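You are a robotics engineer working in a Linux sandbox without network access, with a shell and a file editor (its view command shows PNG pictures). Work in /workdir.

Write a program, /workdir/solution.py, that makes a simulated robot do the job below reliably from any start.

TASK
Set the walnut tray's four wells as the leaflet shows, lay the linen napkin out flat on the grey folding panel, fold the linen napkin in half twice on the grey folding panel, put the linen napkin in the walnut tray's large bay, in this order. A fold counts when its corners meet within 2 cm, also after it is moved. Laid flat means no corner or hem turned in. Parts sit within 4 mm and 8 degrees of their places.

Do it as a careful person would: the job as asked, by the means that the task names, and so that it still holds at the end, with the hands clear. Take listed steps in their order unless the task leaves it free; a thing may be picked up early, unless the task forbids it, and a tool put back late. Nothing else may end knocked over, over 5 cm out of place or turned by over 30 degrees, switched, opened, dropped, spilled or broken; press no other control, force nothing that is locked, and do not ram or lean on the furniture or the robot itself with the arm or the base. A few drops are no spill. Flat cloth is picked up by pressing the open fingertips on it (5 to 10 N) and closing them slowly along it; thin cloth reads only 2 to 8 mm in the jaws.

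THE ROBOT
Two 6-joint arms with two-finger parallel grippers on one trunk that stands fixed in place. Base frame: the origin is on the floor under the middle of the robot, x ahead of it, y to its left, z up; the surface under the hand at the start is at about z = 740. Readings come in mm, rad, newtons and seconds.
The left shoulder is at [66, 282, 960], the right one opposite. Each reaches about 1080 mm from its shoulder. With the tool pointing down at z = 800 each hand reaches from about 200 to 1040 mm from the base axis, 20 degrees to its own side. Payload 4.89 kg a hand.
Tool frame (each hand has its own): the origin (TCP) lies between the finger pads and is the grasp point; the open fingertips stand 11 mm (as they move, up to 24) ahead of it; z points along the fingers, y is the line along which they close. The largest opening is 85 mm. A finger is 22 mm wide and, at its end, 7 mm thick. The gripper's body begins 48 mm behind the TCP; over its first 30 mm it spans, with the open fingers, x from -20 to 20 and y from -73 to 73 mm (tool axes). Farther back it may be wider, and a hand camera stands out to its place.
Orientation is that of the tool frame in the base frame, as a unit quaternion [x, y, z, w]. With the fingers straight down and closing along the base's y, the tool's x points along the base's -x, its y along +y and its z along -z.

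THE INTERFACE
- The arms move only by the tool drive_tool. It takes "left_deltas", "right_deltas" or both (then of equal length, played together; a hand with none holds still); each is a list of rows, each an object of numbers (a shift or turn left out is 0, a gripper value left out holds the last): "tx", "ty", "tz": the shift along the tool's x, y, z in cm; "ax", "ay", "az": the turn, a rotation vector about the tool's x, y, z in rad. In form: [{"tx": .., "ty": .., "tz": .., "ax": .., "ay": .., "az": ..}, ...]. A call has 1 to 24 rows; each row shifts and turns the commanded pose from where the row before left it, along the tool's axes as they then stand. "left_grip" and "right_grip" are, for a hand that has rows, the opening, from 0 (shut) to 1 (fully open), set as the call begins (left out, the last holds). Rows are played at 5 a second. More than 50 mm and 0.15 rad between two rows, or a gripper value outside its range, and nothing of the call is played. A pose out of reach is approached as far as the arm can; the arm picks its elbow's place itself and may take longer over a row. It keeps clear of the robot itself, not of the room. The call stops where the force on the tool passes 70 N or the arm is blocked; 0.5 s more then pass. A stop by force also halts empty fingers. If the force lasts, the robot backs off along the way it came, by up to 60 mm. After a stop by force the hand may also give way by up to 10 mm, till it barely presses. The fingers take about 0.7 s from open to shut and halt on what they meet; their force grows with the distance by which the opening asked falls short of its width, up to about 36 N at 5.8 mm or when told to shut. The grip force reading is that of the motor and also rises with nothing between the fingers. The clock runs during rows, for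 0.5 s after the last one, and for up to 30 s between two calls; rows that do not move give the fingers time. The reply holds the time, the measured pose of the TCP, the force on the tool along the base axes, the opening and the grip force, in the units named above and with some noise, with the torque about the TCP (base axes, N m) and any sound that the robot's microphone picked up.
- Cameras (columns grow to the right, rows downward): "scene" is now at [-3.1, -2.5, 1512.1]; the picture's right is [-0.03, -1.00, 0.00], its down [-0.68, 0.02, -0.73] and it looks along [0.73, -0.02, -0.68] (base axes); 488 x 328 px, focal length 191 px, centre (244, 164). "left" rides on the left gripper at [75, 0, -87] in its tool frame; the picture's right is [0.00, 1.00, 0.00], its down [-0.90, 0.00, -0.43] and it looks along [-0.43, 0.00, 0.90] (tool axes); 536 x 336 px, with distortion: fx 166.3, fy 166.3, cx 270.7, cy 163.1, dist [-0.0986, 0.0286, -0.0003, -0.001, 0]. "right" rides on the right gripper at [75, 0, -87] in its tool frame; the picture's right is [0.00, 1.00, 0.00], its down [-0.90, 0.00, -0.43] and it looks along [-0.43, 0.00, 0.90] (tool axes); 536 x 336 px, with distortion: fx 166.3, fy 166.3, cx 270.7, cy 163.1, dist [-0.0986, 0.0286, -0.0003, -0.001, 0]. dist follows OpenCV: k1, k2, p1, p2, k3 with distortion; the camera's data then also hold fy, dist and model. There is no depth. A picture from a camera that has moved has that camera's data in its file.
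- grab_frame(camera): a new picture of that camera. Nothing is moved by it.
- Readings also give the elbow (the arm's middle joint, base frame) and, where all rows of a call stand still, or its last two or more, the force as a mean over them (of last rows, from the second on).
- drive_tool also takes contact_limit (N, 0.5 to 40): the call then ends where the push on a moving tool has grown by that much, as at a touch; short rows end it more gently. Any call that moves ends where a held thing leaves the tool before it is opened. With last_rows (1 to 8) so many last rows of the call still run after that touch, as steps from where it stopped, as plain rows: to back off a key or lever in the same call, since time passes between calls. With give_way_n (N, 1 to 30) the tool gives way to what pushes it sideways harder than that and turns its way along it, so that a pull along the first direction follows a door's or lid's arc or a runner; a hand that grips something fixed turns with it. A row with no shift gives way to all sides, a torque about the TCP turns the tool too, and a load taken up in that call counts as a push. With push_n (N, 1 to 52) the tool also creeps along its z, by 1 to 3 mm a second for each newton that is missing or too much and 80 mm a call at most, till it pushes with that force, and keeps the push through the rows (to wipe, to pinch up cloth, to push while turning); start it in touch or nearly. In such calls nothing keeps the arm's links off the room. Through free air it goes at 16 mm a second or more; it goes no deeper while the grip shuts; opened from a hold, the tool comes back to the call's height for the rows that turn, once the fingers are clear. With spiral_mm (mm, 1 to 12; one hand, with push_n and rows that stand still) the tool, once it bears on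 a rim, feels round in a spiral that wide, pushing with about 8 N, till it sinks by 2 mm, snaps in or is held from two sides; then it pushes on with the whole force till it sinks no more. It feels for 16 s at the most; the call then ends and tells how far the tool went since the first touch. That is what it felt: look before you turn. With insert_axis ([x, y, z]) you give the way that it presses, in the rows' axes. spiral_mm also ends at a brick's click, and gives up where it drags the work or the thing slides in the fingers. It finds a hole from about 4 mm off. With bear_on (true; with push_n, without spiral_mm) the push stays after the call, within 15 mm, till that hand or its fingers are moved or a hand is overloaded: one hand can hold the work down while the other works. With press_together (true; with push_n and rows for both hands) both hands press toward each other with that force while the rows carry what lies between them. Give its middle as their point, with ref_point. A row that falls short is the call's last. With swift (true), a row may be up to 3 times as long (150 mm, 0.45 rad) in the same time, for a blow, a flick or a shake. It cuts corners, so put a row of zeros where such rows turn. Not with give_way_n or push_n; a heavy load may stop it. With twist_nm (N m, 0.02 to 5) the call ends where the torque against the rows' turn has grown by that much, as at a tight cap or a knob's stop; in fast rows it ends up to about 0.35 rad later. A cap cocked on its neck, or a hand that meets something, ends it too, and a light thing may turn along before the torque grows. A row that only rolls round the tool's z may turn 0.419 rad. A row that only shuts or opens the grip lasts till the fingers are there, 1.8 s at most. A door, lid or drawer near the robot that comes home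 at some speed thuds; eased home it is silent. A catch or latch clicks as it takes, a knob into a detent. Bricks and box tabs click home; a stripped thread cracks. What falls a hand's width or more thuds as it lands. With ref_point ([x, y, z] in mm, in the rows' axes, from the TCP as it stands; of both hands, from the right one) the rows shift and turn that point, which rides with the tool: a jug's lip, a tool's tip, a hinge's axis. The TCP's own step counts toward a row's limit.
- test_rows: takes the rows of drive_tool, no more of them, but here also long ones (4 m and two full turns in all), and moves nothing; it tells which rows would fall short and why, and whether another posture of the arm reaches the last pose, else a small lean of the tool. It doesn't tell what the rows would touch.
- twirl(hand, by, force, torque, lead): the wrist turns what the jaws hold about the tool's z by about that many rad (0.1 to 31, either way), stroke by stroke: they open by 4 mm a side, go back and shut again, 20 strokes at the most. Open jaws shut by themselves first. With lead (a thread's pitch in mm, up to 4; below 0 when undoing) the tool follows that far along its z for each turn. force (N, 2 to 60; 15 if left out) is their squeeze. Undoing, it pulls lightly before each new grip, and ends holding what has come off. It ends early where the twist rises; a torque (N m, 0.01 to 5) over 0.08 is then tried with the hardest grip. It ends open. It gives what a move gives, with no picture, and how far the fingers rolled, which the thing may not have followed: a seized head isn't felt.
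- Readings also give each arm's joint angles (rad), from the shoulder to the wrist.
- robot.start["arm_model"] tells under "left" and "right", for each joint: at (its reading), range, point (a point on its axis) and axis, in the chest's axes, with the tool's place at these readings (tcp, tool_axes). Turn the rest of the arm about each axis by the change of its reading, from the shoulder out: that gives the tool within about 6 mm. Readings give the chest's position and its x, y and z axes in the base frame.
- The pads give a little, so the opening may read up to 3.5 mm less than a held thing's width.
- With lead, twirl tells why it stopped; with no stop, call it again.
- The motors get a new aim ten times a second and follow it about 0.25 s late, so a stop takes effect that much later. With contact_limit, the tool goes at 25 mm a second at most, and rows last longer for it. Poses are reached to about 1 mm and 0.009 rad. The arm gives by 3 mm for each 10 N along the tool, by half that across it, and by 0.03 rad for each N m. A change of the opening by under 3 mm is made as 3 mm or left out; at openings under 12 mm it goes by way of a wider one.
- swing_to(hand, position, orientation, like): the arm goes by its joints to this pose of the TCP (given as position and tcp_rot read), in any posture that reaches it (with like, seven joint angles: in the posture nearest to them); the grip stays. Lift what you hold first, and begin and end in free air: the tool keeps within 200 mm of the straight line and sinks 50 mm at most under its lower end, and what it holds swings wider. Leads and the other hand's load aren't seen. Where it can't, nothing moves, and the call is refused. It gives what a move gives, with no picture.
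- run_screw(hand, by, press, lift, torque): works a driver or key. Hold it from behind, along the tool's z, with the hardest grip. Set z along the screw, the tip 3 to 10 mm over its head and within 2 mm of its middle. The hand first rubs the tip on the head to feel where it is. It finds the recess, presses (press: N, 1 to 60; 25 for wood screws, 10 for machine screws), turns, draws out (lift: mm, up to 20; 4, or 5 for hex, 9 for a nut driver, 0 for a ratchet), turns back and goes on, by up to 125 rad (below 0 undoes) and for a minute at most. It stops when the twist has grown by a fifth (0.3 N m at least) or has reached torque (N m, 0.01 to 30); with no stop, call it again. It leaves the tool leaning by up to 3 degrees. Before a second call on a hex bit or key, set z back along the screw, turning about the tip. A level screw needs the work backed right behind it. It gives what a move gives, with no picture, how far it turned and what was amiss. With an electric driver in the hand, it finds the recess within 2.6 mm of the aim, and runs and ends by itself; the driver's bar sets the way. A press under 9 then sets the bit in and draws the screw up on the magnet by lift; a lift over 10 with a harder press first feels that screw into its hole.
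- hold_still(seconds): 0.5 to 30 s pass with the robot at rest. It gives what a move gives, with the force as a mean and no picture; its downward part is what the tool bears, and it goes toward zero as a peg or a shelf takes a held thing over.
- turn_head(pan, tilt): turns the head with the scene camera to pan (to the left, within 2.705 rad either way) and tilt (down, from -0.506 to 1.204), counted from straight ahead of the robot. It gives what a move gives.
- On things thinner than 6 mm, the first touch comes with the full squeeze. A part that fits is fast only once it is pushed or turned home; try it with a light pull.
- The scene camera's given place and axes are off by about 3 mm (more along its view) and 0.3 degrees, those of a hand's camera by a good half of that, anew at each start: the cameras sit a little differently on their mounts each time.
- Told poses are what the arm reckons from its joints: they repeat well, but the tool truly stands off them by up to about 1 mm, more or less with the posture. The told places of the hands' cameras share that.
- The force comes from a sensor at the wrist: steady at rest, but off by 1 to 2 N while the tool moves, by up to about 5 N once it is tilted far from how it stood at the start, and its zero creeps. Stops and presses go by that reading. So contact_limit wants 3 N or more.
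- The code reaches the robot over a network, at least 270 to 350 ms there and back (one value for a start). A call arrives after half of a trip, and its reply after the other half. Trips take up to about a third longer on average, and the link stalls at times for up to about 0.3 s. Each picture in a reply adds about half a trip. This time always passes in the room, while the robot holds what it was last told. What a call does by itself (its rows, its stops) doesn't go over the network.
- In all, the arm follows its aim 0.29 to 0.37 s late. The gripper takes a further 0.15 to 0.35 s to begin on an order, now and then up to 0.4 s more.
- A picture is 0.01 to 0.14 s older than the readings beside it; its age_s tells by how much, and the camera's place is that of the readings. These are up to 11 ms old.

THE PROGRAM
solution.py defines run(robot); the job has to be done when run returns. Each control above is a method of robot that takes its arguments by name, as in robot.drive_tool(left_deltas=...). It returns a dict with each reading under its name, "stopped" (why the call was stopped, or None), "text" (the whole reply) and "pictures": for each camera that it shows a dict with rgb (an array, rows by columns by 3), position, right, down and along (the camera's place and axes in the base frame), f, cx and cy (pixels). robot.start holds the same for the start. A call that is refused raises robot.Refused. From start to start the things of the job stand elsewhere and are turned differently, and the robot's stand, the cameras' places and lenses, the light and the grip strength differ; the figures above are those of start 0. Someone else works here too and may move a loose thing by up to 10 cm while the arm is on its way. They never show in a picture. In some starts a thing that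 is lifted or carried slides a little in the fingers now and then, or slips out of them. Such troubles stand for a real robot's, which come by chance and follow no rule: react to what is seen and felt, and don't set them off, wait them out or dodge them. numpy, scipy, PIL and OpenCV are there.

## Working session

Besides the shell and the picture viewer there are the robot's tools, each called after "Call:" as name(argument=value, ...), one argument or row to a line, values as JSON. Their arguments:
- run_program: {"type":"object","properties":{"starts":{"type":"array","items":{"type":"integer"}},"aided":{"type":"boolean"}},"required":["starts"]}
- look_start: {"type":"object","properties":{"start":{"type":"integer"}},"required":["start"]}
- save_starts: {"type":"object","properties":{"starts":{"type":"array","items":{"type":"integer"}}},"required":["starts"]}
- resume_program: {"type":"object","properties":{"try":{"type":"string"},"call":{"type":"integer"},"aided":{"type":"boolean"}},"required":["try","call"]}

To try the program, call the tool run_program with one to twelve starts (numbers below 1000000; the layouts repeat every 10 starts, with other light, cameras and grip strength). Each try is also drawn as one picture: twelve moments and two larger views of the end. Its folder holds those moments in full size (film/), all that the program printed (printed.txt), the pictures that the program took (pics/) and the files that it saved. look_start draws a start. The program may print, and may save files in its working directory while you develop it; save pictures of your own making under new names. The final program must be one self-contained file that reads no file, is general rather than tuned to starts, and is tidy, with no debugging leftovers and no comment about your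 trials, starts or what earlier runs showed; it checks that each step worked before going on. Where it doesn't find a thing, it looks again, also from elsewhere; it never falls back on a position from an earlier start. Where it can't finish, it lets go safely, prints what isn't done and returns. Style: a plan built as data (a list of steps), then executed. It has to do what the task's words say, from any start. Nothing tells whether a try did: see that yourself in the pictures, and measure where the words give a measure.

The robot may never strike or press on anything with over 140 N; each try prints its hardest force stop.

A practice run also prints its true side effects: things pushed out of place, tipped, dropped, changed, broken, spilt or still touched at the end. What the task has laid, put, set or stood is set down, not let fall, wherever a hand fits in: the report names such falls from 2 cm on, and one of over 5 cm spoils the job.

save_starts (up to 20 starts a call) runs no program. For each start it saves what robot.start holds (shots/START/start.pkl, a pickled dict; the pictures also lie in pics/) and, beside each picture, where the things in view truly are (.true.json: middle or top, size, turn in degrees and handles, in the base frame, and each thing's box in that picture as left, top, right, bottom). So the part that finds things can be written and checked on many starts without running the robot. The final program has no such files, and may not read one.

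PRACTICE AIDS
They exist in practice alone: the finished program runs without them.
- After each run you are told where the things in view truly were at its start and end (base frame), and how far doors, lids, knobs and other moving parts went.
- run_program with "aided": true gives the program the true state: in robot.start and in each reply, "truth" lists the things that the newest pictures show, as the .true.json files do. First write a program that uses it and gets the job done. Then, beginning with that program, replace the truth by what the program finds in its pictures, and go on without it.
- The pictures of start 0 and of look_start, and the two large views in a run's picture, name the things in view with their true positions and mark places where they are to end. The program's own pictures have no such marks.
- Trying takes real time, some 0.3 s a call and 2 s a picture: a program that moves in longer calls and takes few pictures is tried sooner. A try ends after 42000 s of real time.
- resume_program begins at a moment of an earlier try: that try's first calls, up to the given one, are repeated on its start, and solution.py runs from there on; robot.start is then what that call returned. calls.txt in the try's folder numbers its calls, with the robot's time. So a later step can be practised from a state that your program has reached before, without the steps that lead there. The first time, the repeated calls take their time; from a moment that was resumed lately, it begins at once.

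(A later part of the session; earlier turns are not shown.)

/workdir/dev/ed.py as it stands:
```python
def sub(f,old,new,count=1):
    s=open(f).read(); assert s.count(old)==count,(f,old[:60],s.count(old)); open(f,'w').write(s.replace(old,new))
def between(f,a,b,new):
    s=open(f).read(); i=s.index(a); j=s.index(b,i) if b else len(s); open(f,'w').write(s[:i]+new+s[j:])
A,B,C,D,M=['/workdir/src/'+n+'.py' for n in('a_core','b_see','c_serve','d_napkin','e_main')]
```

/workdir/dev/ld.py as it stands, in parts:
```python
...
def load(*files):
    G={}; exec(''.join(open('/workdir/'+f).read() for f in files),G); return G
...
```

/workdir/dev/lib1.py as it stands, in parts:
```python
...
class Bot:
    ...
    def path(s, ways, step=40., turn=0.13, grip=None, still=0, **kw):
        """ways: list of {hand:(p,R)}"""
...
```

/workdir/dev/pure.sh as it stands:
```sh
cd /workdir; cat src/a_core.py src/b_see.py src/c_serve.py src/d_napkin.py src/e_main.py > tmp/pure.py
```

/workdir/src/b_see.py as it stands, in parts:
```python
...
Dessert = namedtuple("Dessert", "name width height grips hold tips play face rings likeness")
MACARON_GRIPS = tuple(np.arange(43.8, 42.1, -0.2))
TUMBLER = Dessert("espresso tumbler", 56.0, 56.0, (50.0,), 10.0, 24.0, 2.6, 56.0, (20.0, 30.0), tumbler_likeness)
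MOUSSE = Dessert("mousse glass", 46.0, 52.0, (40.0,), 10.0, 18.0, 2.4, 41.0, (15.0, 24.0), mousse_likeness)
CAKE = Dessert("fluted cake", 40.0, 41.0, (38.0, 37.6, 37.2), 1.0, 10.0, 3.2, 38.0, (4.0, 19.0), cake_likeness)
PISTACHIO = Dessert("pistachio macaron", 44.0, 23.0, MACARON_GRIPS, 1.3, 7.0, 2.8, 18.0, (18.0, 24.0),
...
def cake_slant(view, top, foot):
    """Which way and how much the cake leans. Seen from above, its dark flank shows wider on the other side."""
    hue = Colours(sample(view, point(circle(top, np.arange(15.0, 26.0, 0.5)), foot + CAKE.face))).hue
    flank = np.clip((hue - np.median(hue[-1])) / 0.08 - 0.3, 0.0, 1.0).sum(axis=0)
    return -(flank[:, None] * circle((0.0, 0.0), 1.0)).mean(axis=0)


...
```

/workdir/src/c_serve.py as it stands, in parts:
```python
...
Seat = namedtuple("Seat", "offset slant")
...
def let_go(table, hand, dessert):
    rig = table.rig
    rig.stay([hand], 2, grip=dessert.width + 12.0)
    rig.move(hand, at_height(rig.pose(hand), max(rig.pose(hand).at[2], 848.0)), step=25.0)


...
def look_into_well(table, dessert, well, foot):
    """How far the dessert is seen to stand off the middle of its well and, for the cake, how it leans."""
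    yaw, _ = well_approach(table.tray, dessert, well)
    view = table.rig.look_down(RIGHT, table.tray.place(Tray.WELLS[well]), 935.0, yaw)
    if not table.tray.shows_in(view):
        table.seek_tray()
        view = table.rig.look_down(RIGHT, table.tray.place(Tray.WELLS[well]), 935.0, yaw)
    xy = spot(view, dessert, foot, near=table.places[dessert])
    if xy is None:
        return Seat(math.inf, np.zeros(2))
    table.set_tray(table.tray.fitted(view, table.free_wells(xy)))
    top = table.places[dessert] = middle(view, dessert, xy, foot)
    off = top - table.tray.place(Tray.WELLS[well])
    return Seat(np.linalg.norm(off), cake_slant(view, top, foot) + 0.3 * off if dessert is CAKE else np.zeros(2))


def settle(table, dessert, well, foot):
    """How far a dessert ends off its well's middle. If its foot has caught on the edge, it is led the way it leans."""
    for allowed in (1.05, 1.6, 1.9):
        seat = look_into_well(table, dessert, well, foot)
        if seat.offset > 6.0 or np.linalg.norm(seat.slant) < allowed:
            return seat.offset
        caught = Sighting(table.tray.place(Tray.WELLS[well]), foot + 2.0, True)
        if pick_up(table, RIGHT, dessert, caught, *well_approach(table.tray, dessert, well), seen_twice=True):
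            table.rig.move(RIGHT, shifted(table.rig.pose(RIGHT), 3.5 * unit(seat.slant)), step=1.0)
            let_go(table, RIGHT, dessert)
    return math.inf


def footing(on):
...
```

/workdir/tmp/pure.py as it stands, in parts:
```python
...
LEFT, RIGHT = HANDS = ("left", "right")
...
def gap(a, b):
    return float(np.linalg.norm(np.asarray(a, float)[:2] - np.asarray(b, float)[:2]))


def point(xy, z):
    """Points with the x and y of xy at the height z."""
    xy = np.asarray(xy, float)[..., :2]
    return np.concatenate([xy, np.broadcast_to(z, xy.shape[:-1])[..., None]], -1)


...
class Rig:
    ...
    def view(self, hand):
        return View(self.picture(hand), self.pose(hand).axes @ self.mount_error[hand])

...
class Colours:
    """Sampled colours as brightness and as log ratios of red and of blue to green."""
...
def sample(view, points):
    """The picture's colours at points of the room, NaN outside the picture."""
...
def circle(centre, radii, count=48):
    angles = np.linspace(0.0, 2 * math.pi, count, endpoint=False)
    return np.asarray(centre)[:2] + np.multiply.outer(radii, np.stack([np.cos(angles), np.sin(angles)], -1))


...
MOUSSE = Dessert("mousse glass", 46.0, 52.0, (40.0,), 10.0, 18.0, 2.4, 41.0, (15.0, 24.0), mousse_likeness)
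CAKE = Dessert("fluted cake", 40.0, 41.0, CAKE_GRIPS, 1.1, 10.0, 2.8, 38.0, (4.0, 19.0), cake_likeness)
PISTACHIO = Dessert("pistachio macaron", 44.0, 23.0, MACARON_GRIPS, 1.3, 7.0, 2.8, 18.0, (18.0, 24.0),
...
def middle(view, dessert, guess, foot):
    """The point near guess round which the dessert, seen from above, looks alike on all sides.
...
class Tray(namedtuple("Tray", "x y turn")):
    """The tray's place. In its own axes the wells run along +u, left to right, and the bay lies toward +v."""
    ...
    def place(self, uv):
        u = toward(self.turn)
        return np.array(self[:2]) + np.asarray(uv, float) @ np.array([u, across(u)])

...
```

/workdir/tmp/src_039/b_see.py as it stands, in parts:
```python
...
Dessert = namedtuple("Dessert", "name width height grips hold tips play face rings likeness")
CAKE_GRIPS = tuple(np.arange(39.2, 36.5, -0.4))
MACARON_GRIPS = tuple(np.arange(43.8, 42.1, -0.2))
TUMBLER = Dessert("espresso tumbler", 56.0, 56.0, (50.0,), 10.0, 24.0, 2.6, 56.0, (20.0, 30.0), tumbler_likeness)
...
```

```bash
cd /workdir; bash dev/pure.sh; python3 dev/t48.py 036 037 039 040 041 042; grep -B4 -A2 "60.0 0" runs/042_start695/log.txt | cut -c1-150 | head -20; cat > dev/t49.py <<'EOF'
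import sys; sys.path[:0]=['/workdir/tmp','/workdir/dev']
from pure import *; import pickle
np.set_printoptions(suppress=True,linewidth=200,precision=2)
D=pickle.load(open('/workdir/tmp/t48.pkl','rb'))
for d in D: d['top']=middle(d['v'],CAKE,np.array(d['t']['centre'][:2]),Tray.FLOOR); d['off']=d['top']-d['T'].place(Tray.WELLS[2])
D=[d for d in D if np.linalg.norm(d['off'])<6 and (d['first'] or d['t']['tilt']<3)]; P=np.array([d['t']['tilt']>2 for d in D]); print(len(D),P.sum())
radii=np.arange(9,28,.5); dirs=circle((0,0),1.0)
for d in D: d['c']=Colours(sample(d['v'],point(circle(d['top'],radii),Tray.FLOOR+CAKE.face)))
off=np.array([d['off'] for d in D]); cam=np.array([d['v'].origin[:2]-d['top'] for d in D]); R=[]
for k,(lo,hi),(sc,o) in itertools.product((0,.25,.5),((15,26),(17,26),(18.5,26),(17,23),(19.5,26)),((.08,.3),(.05,1),(.1,.6),(.15,0),(.05,2))):
    V=[]
    for d in D:
        h=(d['c'].red+k*d['c'].blue); h=h-np.median(h[radii==25.5]); V.append(-(np.clip(h[(radii>=lo)&(radii<hi)]/sc-o,0,1).sum(0)[:,None]*dirs).mean(0))
    V=np.array(V); m=np.median(np.linalg.norm(V[P],axis=1))/2
    for a,c in itertools.product((0,.15,.3),(0,.1)):
        L=np.linalg.norm(V/m+a*off+c*cam,axis=1); th=np.sort(L[P])
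        R.append((np.mean([(L[~P]>t).mean() for t in th[:6]]),k,lo,hi,sc,o,a,c,round(m,2),th[:5],np.percentile(L[~P],[50,90,97,100])))
R.sort(key=lambda r:r[0])
for r in R[:10]+[r for r in R if r[1:8]==(.5,15,26,.08,.3,.3,0)]: print('%.3f'%r[0],*r[1:])
EOF
python3 dev/t49.py
```

```text
246 182 64
338    pic#30 right look_into_well
338 STATE z 770.0 tilt 7 seen (-1.9 -0.1) slant (-1.6 -0.3)
338 look_into_well flut -> (1.9 (1.6 -0.2))
340    pic#31 right pick_up
361 pick_up right flut -> None (85.2 0.2 60.0 0.2)
363    pic#32 right look_into_well
363 STATE z 770.0 tilt 7 seen (-1.5 0.0) slant (-1.7 -0.1)
--
423 STATE z 770.0 tilt 7 seen (1.6 -0.8) slant (2.2 -1.6)
423 look_into_well flut -> (1.8 (-1.6 2.1))
426    pic#37 right pick_up
442    STOP stopped in row 1 (right hand): the held thing left the tool; the commanded pose is now the
446 pick_up right flut -> None (85.2 0.1 60.0 0.0)
448    pic#38 right look_into_well
448 STATE z 767.0 tilt 0 seen (-2.0 -0.3) slant (-0.7 -0.5)
221 64
0.015 0.5 15 26 0.08 0.3 0 0.1 0.92 [1.04 1.2  1.21 1.22 1.25] [0.46 0.92 1.07 1.29]
0.018 0.5 19.5 26 0.05 1 0 0.1 0.34 [0.77 0.88 0.91 0.97 1.02] [0.22 0.56 0.81 1.04]
0.025 0.5 17 23 0.08 0.3 0 0.1 0.89 [1.05 1.09 1.15 1.21 1.23] [0.42 0.98 1.11 1.32]
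0.027 0.5 18.5 26 0.05 1 0 0.1 0.62 [0.97 1.09 1.09 1.22 1.23] [0.36 0.87 1.1  1.22]
0.030 0.5 17 26 0.05 1 0 0.1 0.87 [1.05 1.08 1.12 1.14 1.19] [0.4  0.95 1.12 1.35]
0.030 0.5 17 23 0.05 1 0 0.1 0.87 [1.03 1.08 1.11 1.13 1.19] [0.39 0.94 1.11 1.35]
0.031 0.25 19.5 26 0.05 1 0 0.1 0.36 [0.7  0.76 0.85 0.9  0.92] [0.23 0.57 0.83 1.  ]
0.033 0.5 15 26 0.08 0.3 0.15 0.1 0.92 [1.19 1.24 1.36 1.39 1.44] [0.52 1.08 1.36 1.63]
0.034 0.5 15 26 0.05 1 0 0.1 0.92 [0.93 1.   1.09 1.15 1.19] [0.43 0.88 1.07 1.3 ]
0.034 0.5 15 26 0.15 0 0.15 0.1 0.83 [1.23 1.3  1.34 1.39 1.41] [0.62 1.19 1.34 1.87]
0.135 0.5 15 26 0.08 0.3 0.3 0 0.92 [1.1  1.32 1.51 1.53 1.6 ] [0.79 1.52 1.84 2.53]
```

```bash
cd /workdir && cat > tmp/e.py <<'EOF'
import sys; sys.path.insert(0,'/workdir/dev')
from ed import *
sub(B,'MACARON_GRIPS = ','CAKE_GRIPS = tuple(np.arange(39.2, 36.5, -0.4))\nMACARON_GRIPS = ')
sub(B,'(38.0, 37.6, 37.2), 1.0,','CAKE_GRIPS, 1.1,')
sub(B,'return -(flank[:, None] * circle((0.0, 0.0), 1.0)).mean(axis=0)','return 0.1 * (view.origin[:2] - top) - (flank[:, None] * circle((0.0, 0.0), 1.0)).mean(axis=0)')
sub(C,'''    off = top - table.tray.place(Tray.WELLS[well])
    return Seat(np.linalg.norm(off), cake_slant(view, top, foot) + 0.3 * off if dessert is CAKE else np.zeros(2))
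''','''    slant = cake_slant(view, top, foot) if dessert is CAKE else np.zeros(2)
    return Seat(gap(top, table.tray.place(Tray.WELLS[well])), slant)
''')
sub(C,'''    for allowed in (1.05, 1.6, 1.9):
        seat = look_into_well(table, dessert, well, foot)
        if seat.offset > 6.0 or np.linalg.norm(seat.slant) < allowed:
            return seat.offset
''','''    seat = look_into_well(table, dessert, well, foot)
    for allowed in (0.95, 1.15):
        if seat.offset > 6.0 or np.linalg.norm(seat.slant) < allowed:
            break
''')
sub(C,'''            let_go(table, RIGHT, dessert)
    return math.inf
''','''            let_go(table, RIGHT, dessert)
        seat = look_into_well(table, dessert, well, foot)
    return seat.offset if np.linalg.norm(seat.slant) < 1.5 else math.inf
''')
EOF
python3 tmp/e.py; bash dev/pure.sh; python3 dev/names.py; sed -n '/^def look_into_well/,/^def footing/p' src/c_serve.py; python3 dev/tv.py 042 701:look_into_well:1 697:look_into_well:1 2>&1 | tail -2; sed -n '/sight .* flut/,$p' runs/042_start701/log.txt | head -24 | cut -c1-130;  for r in 036 037 039; do for d in runs/${r}_start*; do sed -n '/== set the fluted/,/== set the pist/p' $d/log.txt | grep -c "row 1 .*left the tool"; done; done | tr '\n' ' '
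```

```text
unused ['run'] ['run']
table missing set()
rig missing set()
long []
def look_into_well(table, dessert, well, foot):
    """How far the dessert is seen to stand off the middle of its well and, for the cake, how it leans."""
    yaw, _ = well_approach(table.tray, dessert, well)
    view = table.rig.look_down(RIGHT, table.tray.place(Tray.WELLS[well]), 935.0, yaw)
    if not table.tray.shows_in(view):
        table.seek_tray()
        view = table.rig.look_down(RIGHT, table.tray.place(Tray.WELLS[well]), 935.0, yaw)
    xy = spot(view, dessert, foot, near=table.places[dessert])
    if xy is None:
        return Seat(math.inf, np.zeros(2))
    table.set_tray(table.tray.fitted(view, table.free_wells(xy)))
    top = table.places[dessert] = middle(view, dessert, xy, foot)
    slant = cake_slant(view, top, foot) if dessert is CAKE else np.zeros(2)
    return Seat(gap(top, table.tray.place(Tray.WELLS[well])), slant)


def settle(table, dessert, well, foot):
    """How far a dessert ends off its well's middle. If its foot has caught on the edge, it is led the way it leans."""
    seat = look_into_well(table, dessert, well, foot)
    for allowed in (0.95, 1.15):
        if seat.offset > 6.0 or np.linalg.norm(seat.slant) < allowed:
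            break
        caught = Sighting(table.tray.place(Tray.WELLS[well]), foot + 2.0, True)
        if pick_up(table, RIGHT, dessert, caught, *well_approach(table.tray, dessert, well), seen_twice=True):
            table.rig.move(RIGHT, shifted(table.rig.pose(RIGHT), 3.5 * unit(seat.slant)), step=1.0)
            let_go(table, RIGHT, dessert)
        seat = look_into_well(table, dessert, well, foot)
    return seat.offset if np.linalg.norm(seat.slant) < 1.5 else math.inf


def footing(on):
83 sight right flut -> ((634.5 99.1) 745.0 False)
86    pic#12 right pick_up
93    STOP stopped in row 1 (right hand): the held thing left the tool; the commanded pose is now the
99 pick_up right flut -> (right flut 32.0 -47.7 0) (85.2 0.0 38.0 1.4)
101    STOP stopped in row 9 (right hand): the held thing left the tool; the commanded pose is now the
107 carry True 37.6 0.6
107    pic#13 right to_well
109 carry True 37.6 1.3
115 set_down -> 14.2
116    pic#14 right look_into_well
116 STATE z 771.0 tilt 12 seen (-1.5 -0.3) slant (1.0 0.0)
116 look_into_well flut -> (1.5 (0.7 -0.7))
118    pic#15 right sight
118 sight right flut -> ((778.9 -544.7) 749.0 True)
121    pic#16 right pick_up
128    STOP stopped in row 1 (right hand): the held thing left the tool; the commanded pose is now the
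129 pick_up right flut -> (right flut 32.6 -47.7 0.0) (85.2 0.0 38.4 1.4)
136 carry True 38.4 1.2
144 set_down -> -0.1
146    pic#17 right sight
146 sight right flut -> ((775.8 -58.4) 740.0 False)
148    pic#18 right pick_up
155    STOP stopped in row 1 (right hand): the held thing left the tool; the commanded pose is now the
156 pick_up right flut -> (right flut 32.1 -47.7 0) (85.2 0.1 38.4 1.4)
0 0 0 0 0 0 0 0 0 0 3 0 0 0 1 2 1 0 0 0 0 1 1 0 2 0 1 0 1 0 3 0 
```

```bash
cd /workdir && cp tmp/pure.py solution.py && python3 -c "import solution" && python3 dev/mock.py 2>&1 | tail -3; cp -r src tmp/src_043
```

```text
7 calls 36 t 75
8 calls 50 t 86
9 calls 57 t 106
```

Call:
run_program(
  starts=[710,711,712,713,714,715,716,717,718,719],
)

```text
start 710: the program ran to its end; ended at 801 s after 416 calls; force stops 0; side effects: none; picture: runs/043_start710/film.png
truly, at the start (base frame, mm): walnut tray middle [814.0, -429.0, 748.0], turned 92.0 degrees; espresso tumbler middle [742.0, 311.0, 773.0], turned -92.0 degrees; mousse glass middle [641.0, 291.0, 771.0], turned -137.0 degrees; fluted cake middle [738.0, 148.0, 765.0], turned -48.0 degrees; pistachio macaron middle [805.0, 165.0, 756.0], turned -179.0 degrees; raspberry macaron middle [764.0, 431.0, 751.0], turned -95.0 degrees; linen napkin middle [1008.0, 349.0, 749.0], its own corners [[986.0, 214.0, 741.0], [872.0, 244.0, 742.0], [1000.0, 499.0, 777.0], [1082.0, 463.0, 741.0]], 45% lying open; grey folding panel top [830.0, -100.0, 740.0], turned 0.0 degrees; walnut tray's large bay top [776.0, -431.0, 747.0], turned 92.0 degrees; slate platter middle [730.0, 215.0, 742.0], turned -90.0 degrees
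truly, at the end (base frame, mm): walnut tray middle [814.0, -429.0, 748.0], turned 92.0 degrees; espresso tumbler middle [934.0, -519.0, 775.0], turned -91.0 degrees; mousse glass middle [933.0, -454.0, 773.0], turned -137.0 degrees; fluted cake middle [931.0, -394.0, 767.0], turned -51.0 degrees; pistachio macaron middle [928.0, -332.0, 758.0], turned -178.0 degrees; raspberry macaron middle [928.0, -332.0, 781.0], turned -98.0 degrees; linen napkin middle [758.0, -437.0, 750.0], its own corners [[684.0, -518.0, 752.0], [688.0, -510.0, 754.0], [688.0, -509.0, 755.0], [688.0, -518.0, 748.0]], 26% lying open; grey folding panel top [830.0, -100.0, 740.0], turned 0.0 degrees; walnut tray's large bay top [776.0, -431.0, 747.0], turned 92.0 degrees; slate platter middle [730.0, 215.0, 742.0], turned -90.0 degrees
All steps are done.

start 711: the program ran to its end; ended at 601 s after 303 calls; force stops 0; side effects: none; picture: runs/043_start711/film.png
truly, at the start (base frame, mm): walnut tray middle [846.0, -443.0, 748.0], turned -48.0 degrees; espresso tumbler middle [787.0, 299.0, 768.0], turned -165.0 degrees; mousse glass middle [602.0, 34.0, 769.0], turned 90.0 degrees; fluted cake middle [635.0, 100.0, 765.0], turned -130.0 degrees; pistachio macaron middle [720.0, 43.0, 756.0], turned -65.0 degrees; raspberry macaron middle [702.0, 174.0, 756.0], turned -157.0 degrees; linen napkin middle [991.0, 209.0, 748.0], its own corners [[961.0, 67.0, 741.0], [845.0, 124.0, 742.0], [969.0, 378.0, 741.0], [1105.0, 307.0, 741.0]], 48% lying open; grey folding panel top [830.0, -200.0, 740.0], turned 0.0 degrees; walnut tray's large bay top [874.0, -417.0, 747.0], turned -48.0 degrees; slate platter middle [718.0, 116.0, 742.0], turned -94.0 degrees
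truly, at the end (base frame, mm): walnut tray middle [845.0, -446.0, 748.0], turned -47.0 degrees; espresso tumbler middle [694.0, -457.0, 775.0], turned -164.0 degrees; mousse glass middle [738.0, -504.0, 773.0], turned 93.0 degrees; fluted cake middle [780.0, -549.0, 767.0], turned -129.0 degrees; pistachio macaron middle [822.0, -593.0, 758.0], turned -64.0 degrees; raspberry macaron middle [822.0, -593.0, 781.0], turned -157.0 degrees; linen napkin middle [876.0, -420.0, 750.0], its own corners [[873.0, -529.0, 757.0], [866.0, -519.0, 755.0], [868.0, -520.0, 755.0], [876.0, -528.0, 749.0]], 26% lying open; grey folding panel top [830.0, -200.0, 740.0], turned 0.0 degrees; walnut tray's large bay top [873.0, -420.0, 747.0], turned -47.0 degrees; slate platter middle [730.0, 125.0, 742.0], turned -100.0 degrees
All steps are done.

start 712: the program ran to its end; ended at 624 s after 306 calls; force stops 0; side effects: none; picture: runs/043_start712/film.png
truly, at the start (base frame, mm): walnut tray middle [864.0, -445.0, 748.0], turned 147.0 degrees; espresso tumbler middle [759.0, 170.0, 773.0], turned -72.0 degrees; mousse glass middle [687.0, 55.0, 771.0], turned -111.0 degrees; fluted cake middle [657.0, 146.0, 765.0], turned 28.0 degrees; pistachio macaron middle [782.0, 32.0, 756.0], turned -172.0 degrees; raspberry macaron middle [762.0, 287.0, 751.0], turned -29.0 degrees; linen napkin middle [960.0, 204.0, 749.0], its own corners [[986.0, 64.0, 741.0], [855.0, 73.0, 743.0], [875.0, 351.0, 741.0], [1062.0, 333.0, 741.0]], 47% lying open; grey folding panel top [830.0, -200.0, 740.0], turned 0.0 degrees; walnut tray's large bay top [844.0, -476.0, 747.0], turned 147.0 degrees; slate platter middle [717.0, 128.0, 742.0], turned -89.0 degrees
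truly, at the end (base frame, mm): walnut tray middle [866.0, -444.0, 748.0], turned 146.0 degrees; espresso tumbler middle [1008.0, -398.0, 775.0], turned -77.0 degrees; mousse glass middle [957.0, -362.0, 773.0], turned -112.0 degrees; fluted cake middle [905.0, -327.0, 767.0], turned 27.0 degrees; pistachio macaron middle [856.0, -295.0, 758.0], turned -172.0 degrees; raspberry macaron middle [853.0, -295.0, 781.0], turned -30.0 degrees; linen napkin middle [839.0, -491.0, 750.0], its own corners [[861.0, -594.0, 761.0], [862.0, -589.0, 760.0], [859.0, -588.0, 760.0], [862.0, -584.0, 747.0]], 26% lying open; grey folding panel top [830.0, -200.0, 740.0], turned 0.0 degrees; walnut tray's large bay top [845.0, -475.0, 747.0], turned 146.0 degrees; slate platter middle [731.0, 129.0, 742.0], turned -90.0 degrees
All steps are done.

start 713: the program ran to its end; ended at 696 s after 366 calls; force stops 0; side effects: none; picture: runs/043_start713/film.png
truly, at the start (base frame, mm): walnut tray middle [772.0, -373.0, 748.0], turned -165.0 degrees; espresso tumbler middle [630.0, 159.0, 773.0], turned -65.0 degrees; mousse glass middle [868.0, 385.0, 766.0], turned -80.0 degrees; fluted cake middle [795.0, 299.0, 765.0], turned -19.0 degrees; pistachio macaron middle [800.0, 197.0, 756.0], turned 2.0 degrees; raspberry macaron middle [770.0, 423.0, 751.0], turned -126.0 degrees; linen napkin middle [999.0, 253.0, 750.0], its own corners [[973.0, 112.0, 741.0], [855.0, 163.0, 742.0], [1002.0, 404.0, 778.0], [1095.0, 357.0, 741.0]], 44% lying open; grey folding panel top [830.0, -100.0, 740.0], turned 0.0 degrees; walnut tray's large bay top [782.0, -410.0, 747.0], turned -165.0 degrees; slate platter middle [715.0, 230.0, 742.0], turned -90.0 degrees
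truly, at the end (base frame, mm): walnut tray middle [771.0, -419.0, 748.0], turned -165.0 degrees; espresso tumbler middle [830.0, -282.0, 775.0], turned -65.0 degrees; mousse glass middle [767.0, -299.0, 773.0], turned -81.0 degrees; fluted cake middle [708.0, -316.0, 767.0], turned -19.0 degrees; pistachio macaron middle [650.0, -332.0, 758.0], turned 4.0 degrees; raspberry macaron middle [650.0, -332.0, 781.0], turned -124.0 degrees; linen napkin middle [749.0, -55.0, 743.0], its own corners [[881.0, -221.0, 747.0], [613.0, -160.0, 741.0], [643.0, 112.0, 743.0], [912.0, 84.0, 741.0]], 85% lying open; grey folding panel top [830.0, -100.0, 740.0], turned 0.0 degrees; walnut tray's large bay top [781.0, -456.0, 747.0], turned -165.0 degrees; slate platter middle [715.0, 230.0, 742.0], turned -90.0 degrees
Stopped: the napkin does not lie flat. Not done: lay the napkin out flat on the panel; fold the napkin in half; fold the napkin in half again; put the napkin in the large bay; put the tray back; look over the wells once more

start 714: the program ran to its end; ended at 701 s after 343 calls; force stops 0; side effects: none; picture: runs/043_start714/film.png
truly, at the start (base frame, mm): walnut tray middle [831.0, -428.0, 748.0], turned 103.0 degrees; espresso tumbler middle [789.0, 310.0, 773.0], turned 23.0 degrees; mousse glass middle [645.0, 137.0, 771.0], turned 39.0 degrees; fluted cake middle [797.0, 220.0, 765.0], turned 148.0 degrees; pistachio macaron middle [643.0, 223.0, 756.0], turned 111.0 degrees; raspberry macaron middle [724.0, 409.0, 751.0], turned 125.0 degrees; linen napkin middle [983.0, 324.0, 749.0], its own corners [[999.0, 182.0, 741.0], [868.0, 201.0, 742.0], [905.0, 474.0, 741.0], [1053.0, 450.0, 741.0]], 48% lying open; grey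 folding panel top [830.0, -100.0, 740.0], turned 0.0 degrees; walnut tray's large bay top [794.0, -437.0, 747.0], turned 103.0 degrees; slate platter middle [716.0, 220.0, 742.0], turned -95.0 degrees
truly, at the end (base frame, mm): walnut tray middle [831.0, -428.0, 748.0], turned 103.0 degrees; espresso tumbler middle [966.0, -493.0, 775.0], turned 23.0 degrees; mousse glass middle [952.0, -431.0, 773.0], turned 40.0 degrees; fluted cake middle [939.0, -372.0, 767.0], turned 147.0 degrees; pistachio macaron middle [926.0, -310.0, 758.0], turned 112.0 degrees; raspberry macaron middle [925.0, -309.0, 781.0], turned 124.0 degrees; linen napkin middle [780.0, -443.0, 750.0], its own corners [[721.0, -533.0, 755.0], [726.0, -530.0, 755.0], [729.0, -528.0, 755.0], [727.0, -536.0, 749.0]], 26% lying open; grey folding panel top [830.0, -100.0, 740.0], turned 0.0 degrees; walnut tray's large bay top [794.0, -437.0, 747.0], turned 103.0 degrees; slate platter middle [729.0, 229.0, 742.0], turned -101.0 degrees
All steps are done.

start 715: the program ran to its end; ended at 688 s after 340 calls; force stops 0; side effects: none; picture: runs/043_start715/film.png
truly, at the start (base frame, mm): walnut tray middle [811.0, -616.0, 748.0], turned 164.0 degrees; espresso tumbler middle [720.0, 334.0, 768.0], turned 173.0 degrees; mousse glass middle [609.0, -87.0, 766.0], turned 150.0 degrees; fluted cake middle [707.0, 234.0, 764.0], turned -36.0 degrees; pistachio macaron middle [858.0, 271.0, 751.0], turned -173.0 degrees; raspberry macaron middle [648.0, 72.0, 756.0], turned 34.0 degrees; linen napkin middle [978.0, 216.0, 748.0], its own corners [[1019.0, 77.0, 741.0], [892.0, 69.0, 742.0], [875.0, 354.0, 741.0], [1034.0, 354.0, 741.0]], 49% lying open; grey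 folding panel top [830.0, -200.0, 740.0], turned 0.0 degrees; walnut tray's large bay top [800.0, -653.0, 747.0], turned 164.0 degrees; slate platter middle [717.0, 121.0, 742.0], turned -89.0 degrees
truly, at the end (base frame, mm): walnut tray middle [811.0, -616.0, 748.0], turned 164.0 degrees; espresso tumbler middle [932.0, -529.0, 775.0], turned 165.0 degrees; mousse glass middle [869.0, -510.0, 773.0], turned 150.0 degrees; fluted cake middle [812.0, -494.0, 767.0], turned -33.0 degrees; pistachio macaron middle [752.0, -477.0, 758.0], turned -173.0 degrees; raspberry macaron middle [753.0, -478.0, 781.0], turned 34.0 degrees; linen napkin middle [793.0, -662.0, 750.0], its own corners [[700.0, -714.0, 756.0], [703.0, -714.0, 758.0], [708.0, -707.0, 757.0], [703.0, -718.0, 750.0]], 26% lying open; grey folding panel top [830.0, -200.0, 740.0], turned 0.0 degrees; walnut tray's large bay top [800.0, -653.0, 747.0], turned 164.0 degrees; slate platter middle [727.0, 130.0, 742.0], turned -95.0 degrees
All steps are done.

start 716: the program ran to its end; ended at 680 s after 333 calls; force stops 0; side effects: none; picture: runs/043_start716/film.png
truly, at the start (base frame, mm): walnut tray middle [848.0, -434.0, 748.0], turned -95.0 degrees; espresso tumbler middle [689.0, 170.0, 773.0], turned -63.0 degrees; mousse glass middle [649.0, 73.0, 771.0], turned -56.0 degrees; fluted cake middle [645.0, 261.0, 760.0], turned 33.0 degrees; pistachio macaron middle [768.0, 23.0, 756.0], turned 18.0 degrees; raspberry macaron middle [715.0, 279.0, 751.0], turned 82.0 degrees; linen napkin middle [1011.0, 180.0, 751.0], its own corners [[1025.0, 38.0, 741.0], [896.0, 54.0, 742.0], [937.0, 335.0, 741.0], [1088.0, 306.0, 742.0]], 47% lying open; grey folding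 panel top [830.0, -200.0, 740.0], turned 0.0 degrees; walnut tray's large bay top [886.0, -438.0, 747.0], turned -95.0 degrees; slate platter middle [723.0, 110.0, 742.0], turned -89.0 degrees
truly, at the end (base frame, mm): walnut tray middle [847.0, -474.0, 748.0], turned -95.0 degrees; espresso tumbler middle [737.0, -371.0, 775.0], turned -64.0 degrees; mousse glass middle [732.0, -434.0, 773.0], turned -56.0 degrees; fluted cake middle [726.0, -497.0, 767.0], turned 33.0 degrees; pistachio macaron middle [722.0, -558.0, 758.0], turned 17.0 degrees; raspberry macaron middle [722.0, -557.0, 781.0], turned 81.0 degrees; linen napkin middle [888.0, -481.0, 749.0], its own corners [[805.0, -550.0, 752.0], [808.0, -549.0, 757.0], [812.0, -542.0, 757.0], [809.0, -552.0, 750.0]], 26% lying open; grey folding panel top [830.0, -200.0, 740.0], turned 0.0 degrees; walnut tray's large bay top [885.0, -478.0, 747.0], turned -95.0 degrees; slate platter middle [739.0, 110.0, 742.0], turned -89.0 degrees
All steps are done.

start 717: the program ran to its end; ended at 705 s after 369 calls; force stops 0; side effects: none; picture: runs/043_start717/film.png
truly, at the start (base frame, mm): walnut tray middle [810.0, -435.0, 748.0], turned -41.0 degrees; espresso tumbler middle [857.0, 275.0, 768.0], turned -41.0 degrees; mousse glass middle [633.0, 32.0, 769.0], turned 148.0 degrees; fluted cake middle [757.0, 32.0, 765.0], turned 88.0 degrees; pistachio macaron middle [604.0, 108.0, 754.0], turned -10.0 degrees; raspberry macaron middle [753.0, 128.0, 756.0], turned 7.0 degrees; linen napkin middle [999.0, 136.0, 748.0], its own corners [[973.0, 1.0, 741.0], [862.0, 36.0, 742.0], [950.0, 297.0, 741.0], [1085.0, 242.0, 741.0]], 48% lying open; grey folding panel top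 [830.0, -200.0, 740.0], turned 0.0 degrees; walnut tray's large bay top [835.0, -406.0, 747.0], turned -41.0 degrees; slate platter middle [716.0, 140.0, 742.0], turned -94.0 degrees
truly, at the end (base frame, mm): walnut tray middle [812.0, -435.0, 748.0], turned -40.0 degrees; espresso tumbler middle [663.0, -467.0, 775.0], turned -40.0 degrees; mousse glass middle [715.0, -508.0, 773.0], turned 152.0 degrees; fluted cake middle [762.0, -547.0, 767.0], turned 100.0 degrees; pistachio macaron middle [808.0, -586.0, 758.0], turned -8.0 degrees; raspberry macaron middle [808.0, -586.0, 781.0], turned 9.0 degrees; linen napkin middle [839.0, -406.0, 750.0], its own corners [[849.0, -516.0, 749.0], [850.0, -506.0, 753.0], [848.0, -506.0, 754.0], [855.0, -512.0, 749.0]], 27% lying open; grey folding panel top [830.0, -200.0, 740.0], turned 0.0 degrees; walnut tray's large bay top [836.0, -406.0, 747.0], turned -40.0 degrees; slate platter middle [716.0, 140.0, 742.0], turned -94.0 degrees
All steps are done.

start 718: the program ran to its end; ended at 687 s after 349 calls; force stops 0; side effects: none; picture: runs/043_start718/film.png
truly, at the start (base frame, mm): walnut tray middle [816.0, -458.0, 748.0], turned 109.0 degrees; espresso tumbler middle [789.0, 337.0, 773.0], turned -90.0 degrees; mousse glass middle [599.0, 54.0, 766.0], turned 38.0 degrees; fluted cake middle [695.0, 462.0, 760.0], turned 17.0 degrees; pistachio macaron middle [692.0, 348.0, 756.0], turned -86.0 degrees; raspberry macaron middle [627.0, 279.0, 755.0], turned 132.0 degrees; linen napkin middle [982.0, 348.0, 749.0], its own corners [[939.0, 210.0, 741.0], [831.0, 276.0, 741.0], [968.0, 517.0, 741.0], [1094.0, 436.0, 741.0]], 48% lying open; grey folding panel top [830.0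, -50.0, 740.0], turned 0.0 degrees; walnut tray's large bay top [780.0, -470.0, 747.0], turned 109.0 degrees; slate platter middle [730.0, 272.0, 742.0], turned -90.0 degrees
truly, at the end (base frame, mm): walnut tray middle [816.0, -458.0, 748.0], turned 109.0 degrees; espresso tumbler middle [958.0, -509.0, 775.0], turned -90.0 degrees; mousse glass middle [937.0, -448.0, 773.0], turned 38.0 degrees; fluted cake middle [917.0, -389.0, 767.0], turned 15.0 degrees; pistachio macaron middle [897.0, -332.0, 758.0], turned -86.0 degrees; raspberry macaron middle [898.0, -334.0, 781.0], turned 134.0 degrees; linen napkin middle [764.0, -482.0, 750.0], its own corners [[717.0, -579.0, 751.0], [723.0, -578.0, 751.0], [718.0, -572.0, 752.0], [721.0, -580.0, 750.0]], 26% lying open; grey folding panel top [830.0, -50.0, 740.0], turned 0.0 degrees; walnut tray's large bay top [780.0, -470.0, 747.0], turned 109.0 degrees; slate platter middle [747.0, 271.0, 742.0], turned -90.0 degrees
All steps are done.

start 719: the program ran to its end; ended at 653 s after 338 calls; force stops 0; side effects: none; picture: runs/043_start719/film.png
truly, at the start (base frame, mm): walnut tray middle [842.0, -484.0, 748.0], turned 113.0 degrees; espresso tumbler middle [660.0, 376.0, 772.0], turned 55.0 degrees; mousse glass middle [790.0, 420.0, 766.0], turned -88.0 degrees; fluted cake middle [619.0, 277.0, 764.0], turned -73.0 degrees; pistachio macaron middle [748.0, 249.0, 756.0], turned -48.0 degrees; raspberry macaron middle [638.0, 191.0, 756.0], turned 59.0 degrees; linen napkin middle [1016.0, 359.0, 750.0], its own corners [[1024.0, 215.0, 741.0], [899.0, 247.0, 741.0], [954.0, 509.0, 768.0], [1092.0, 484.0, 741.0]], 43% lying open; grey folding panel top [830.0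, -50.0, 740.0], turned 0.0 degrees; walnut tray's large bay top [807.0, -499.0, 747.0], turned 113.0 degrees; slate platter middle [728.0, 264.0, 742.0], turned -92.0 degrees
truly, at the end (base frame, mm): walnut tray middle [842.0, -484.0, 748.0], turned 113.0 degrees; espresso tumbler middle [986.0, -525.0, 775.0], turned 51.0 degrees; mousse glass middle [961.0, -465.0, 773.0], turned -89.0 degrees; fluted cake middle [938.0, -408.0, 767.0], turned -76.0 degrees; pistachio macaron middle [914.0, -351.0, 758.0], turned -49.0 degrees; raspberry macaron middle [913.0, -354.0, 781.0], turned 59.0 degrees; linen napkin middle [790.0, -508.0, 750.0], its own corners [[752.0, -612.0, 756.0], [753.0, -603.0, 755.0], [754.0, -602.0, 755.0], [755.0, -611.0, 752.0]], 26% lying open; grey folding panel top [830.0, -50.0, 740.0], turned 0.0 degrees; walnut tray's large bay top [807.0, -499.0, 747.0], turned 113.0 degrees; slate platter middle [740.0, 273.0, 742.0], turned -98.0 degrees
All steps are done.
```

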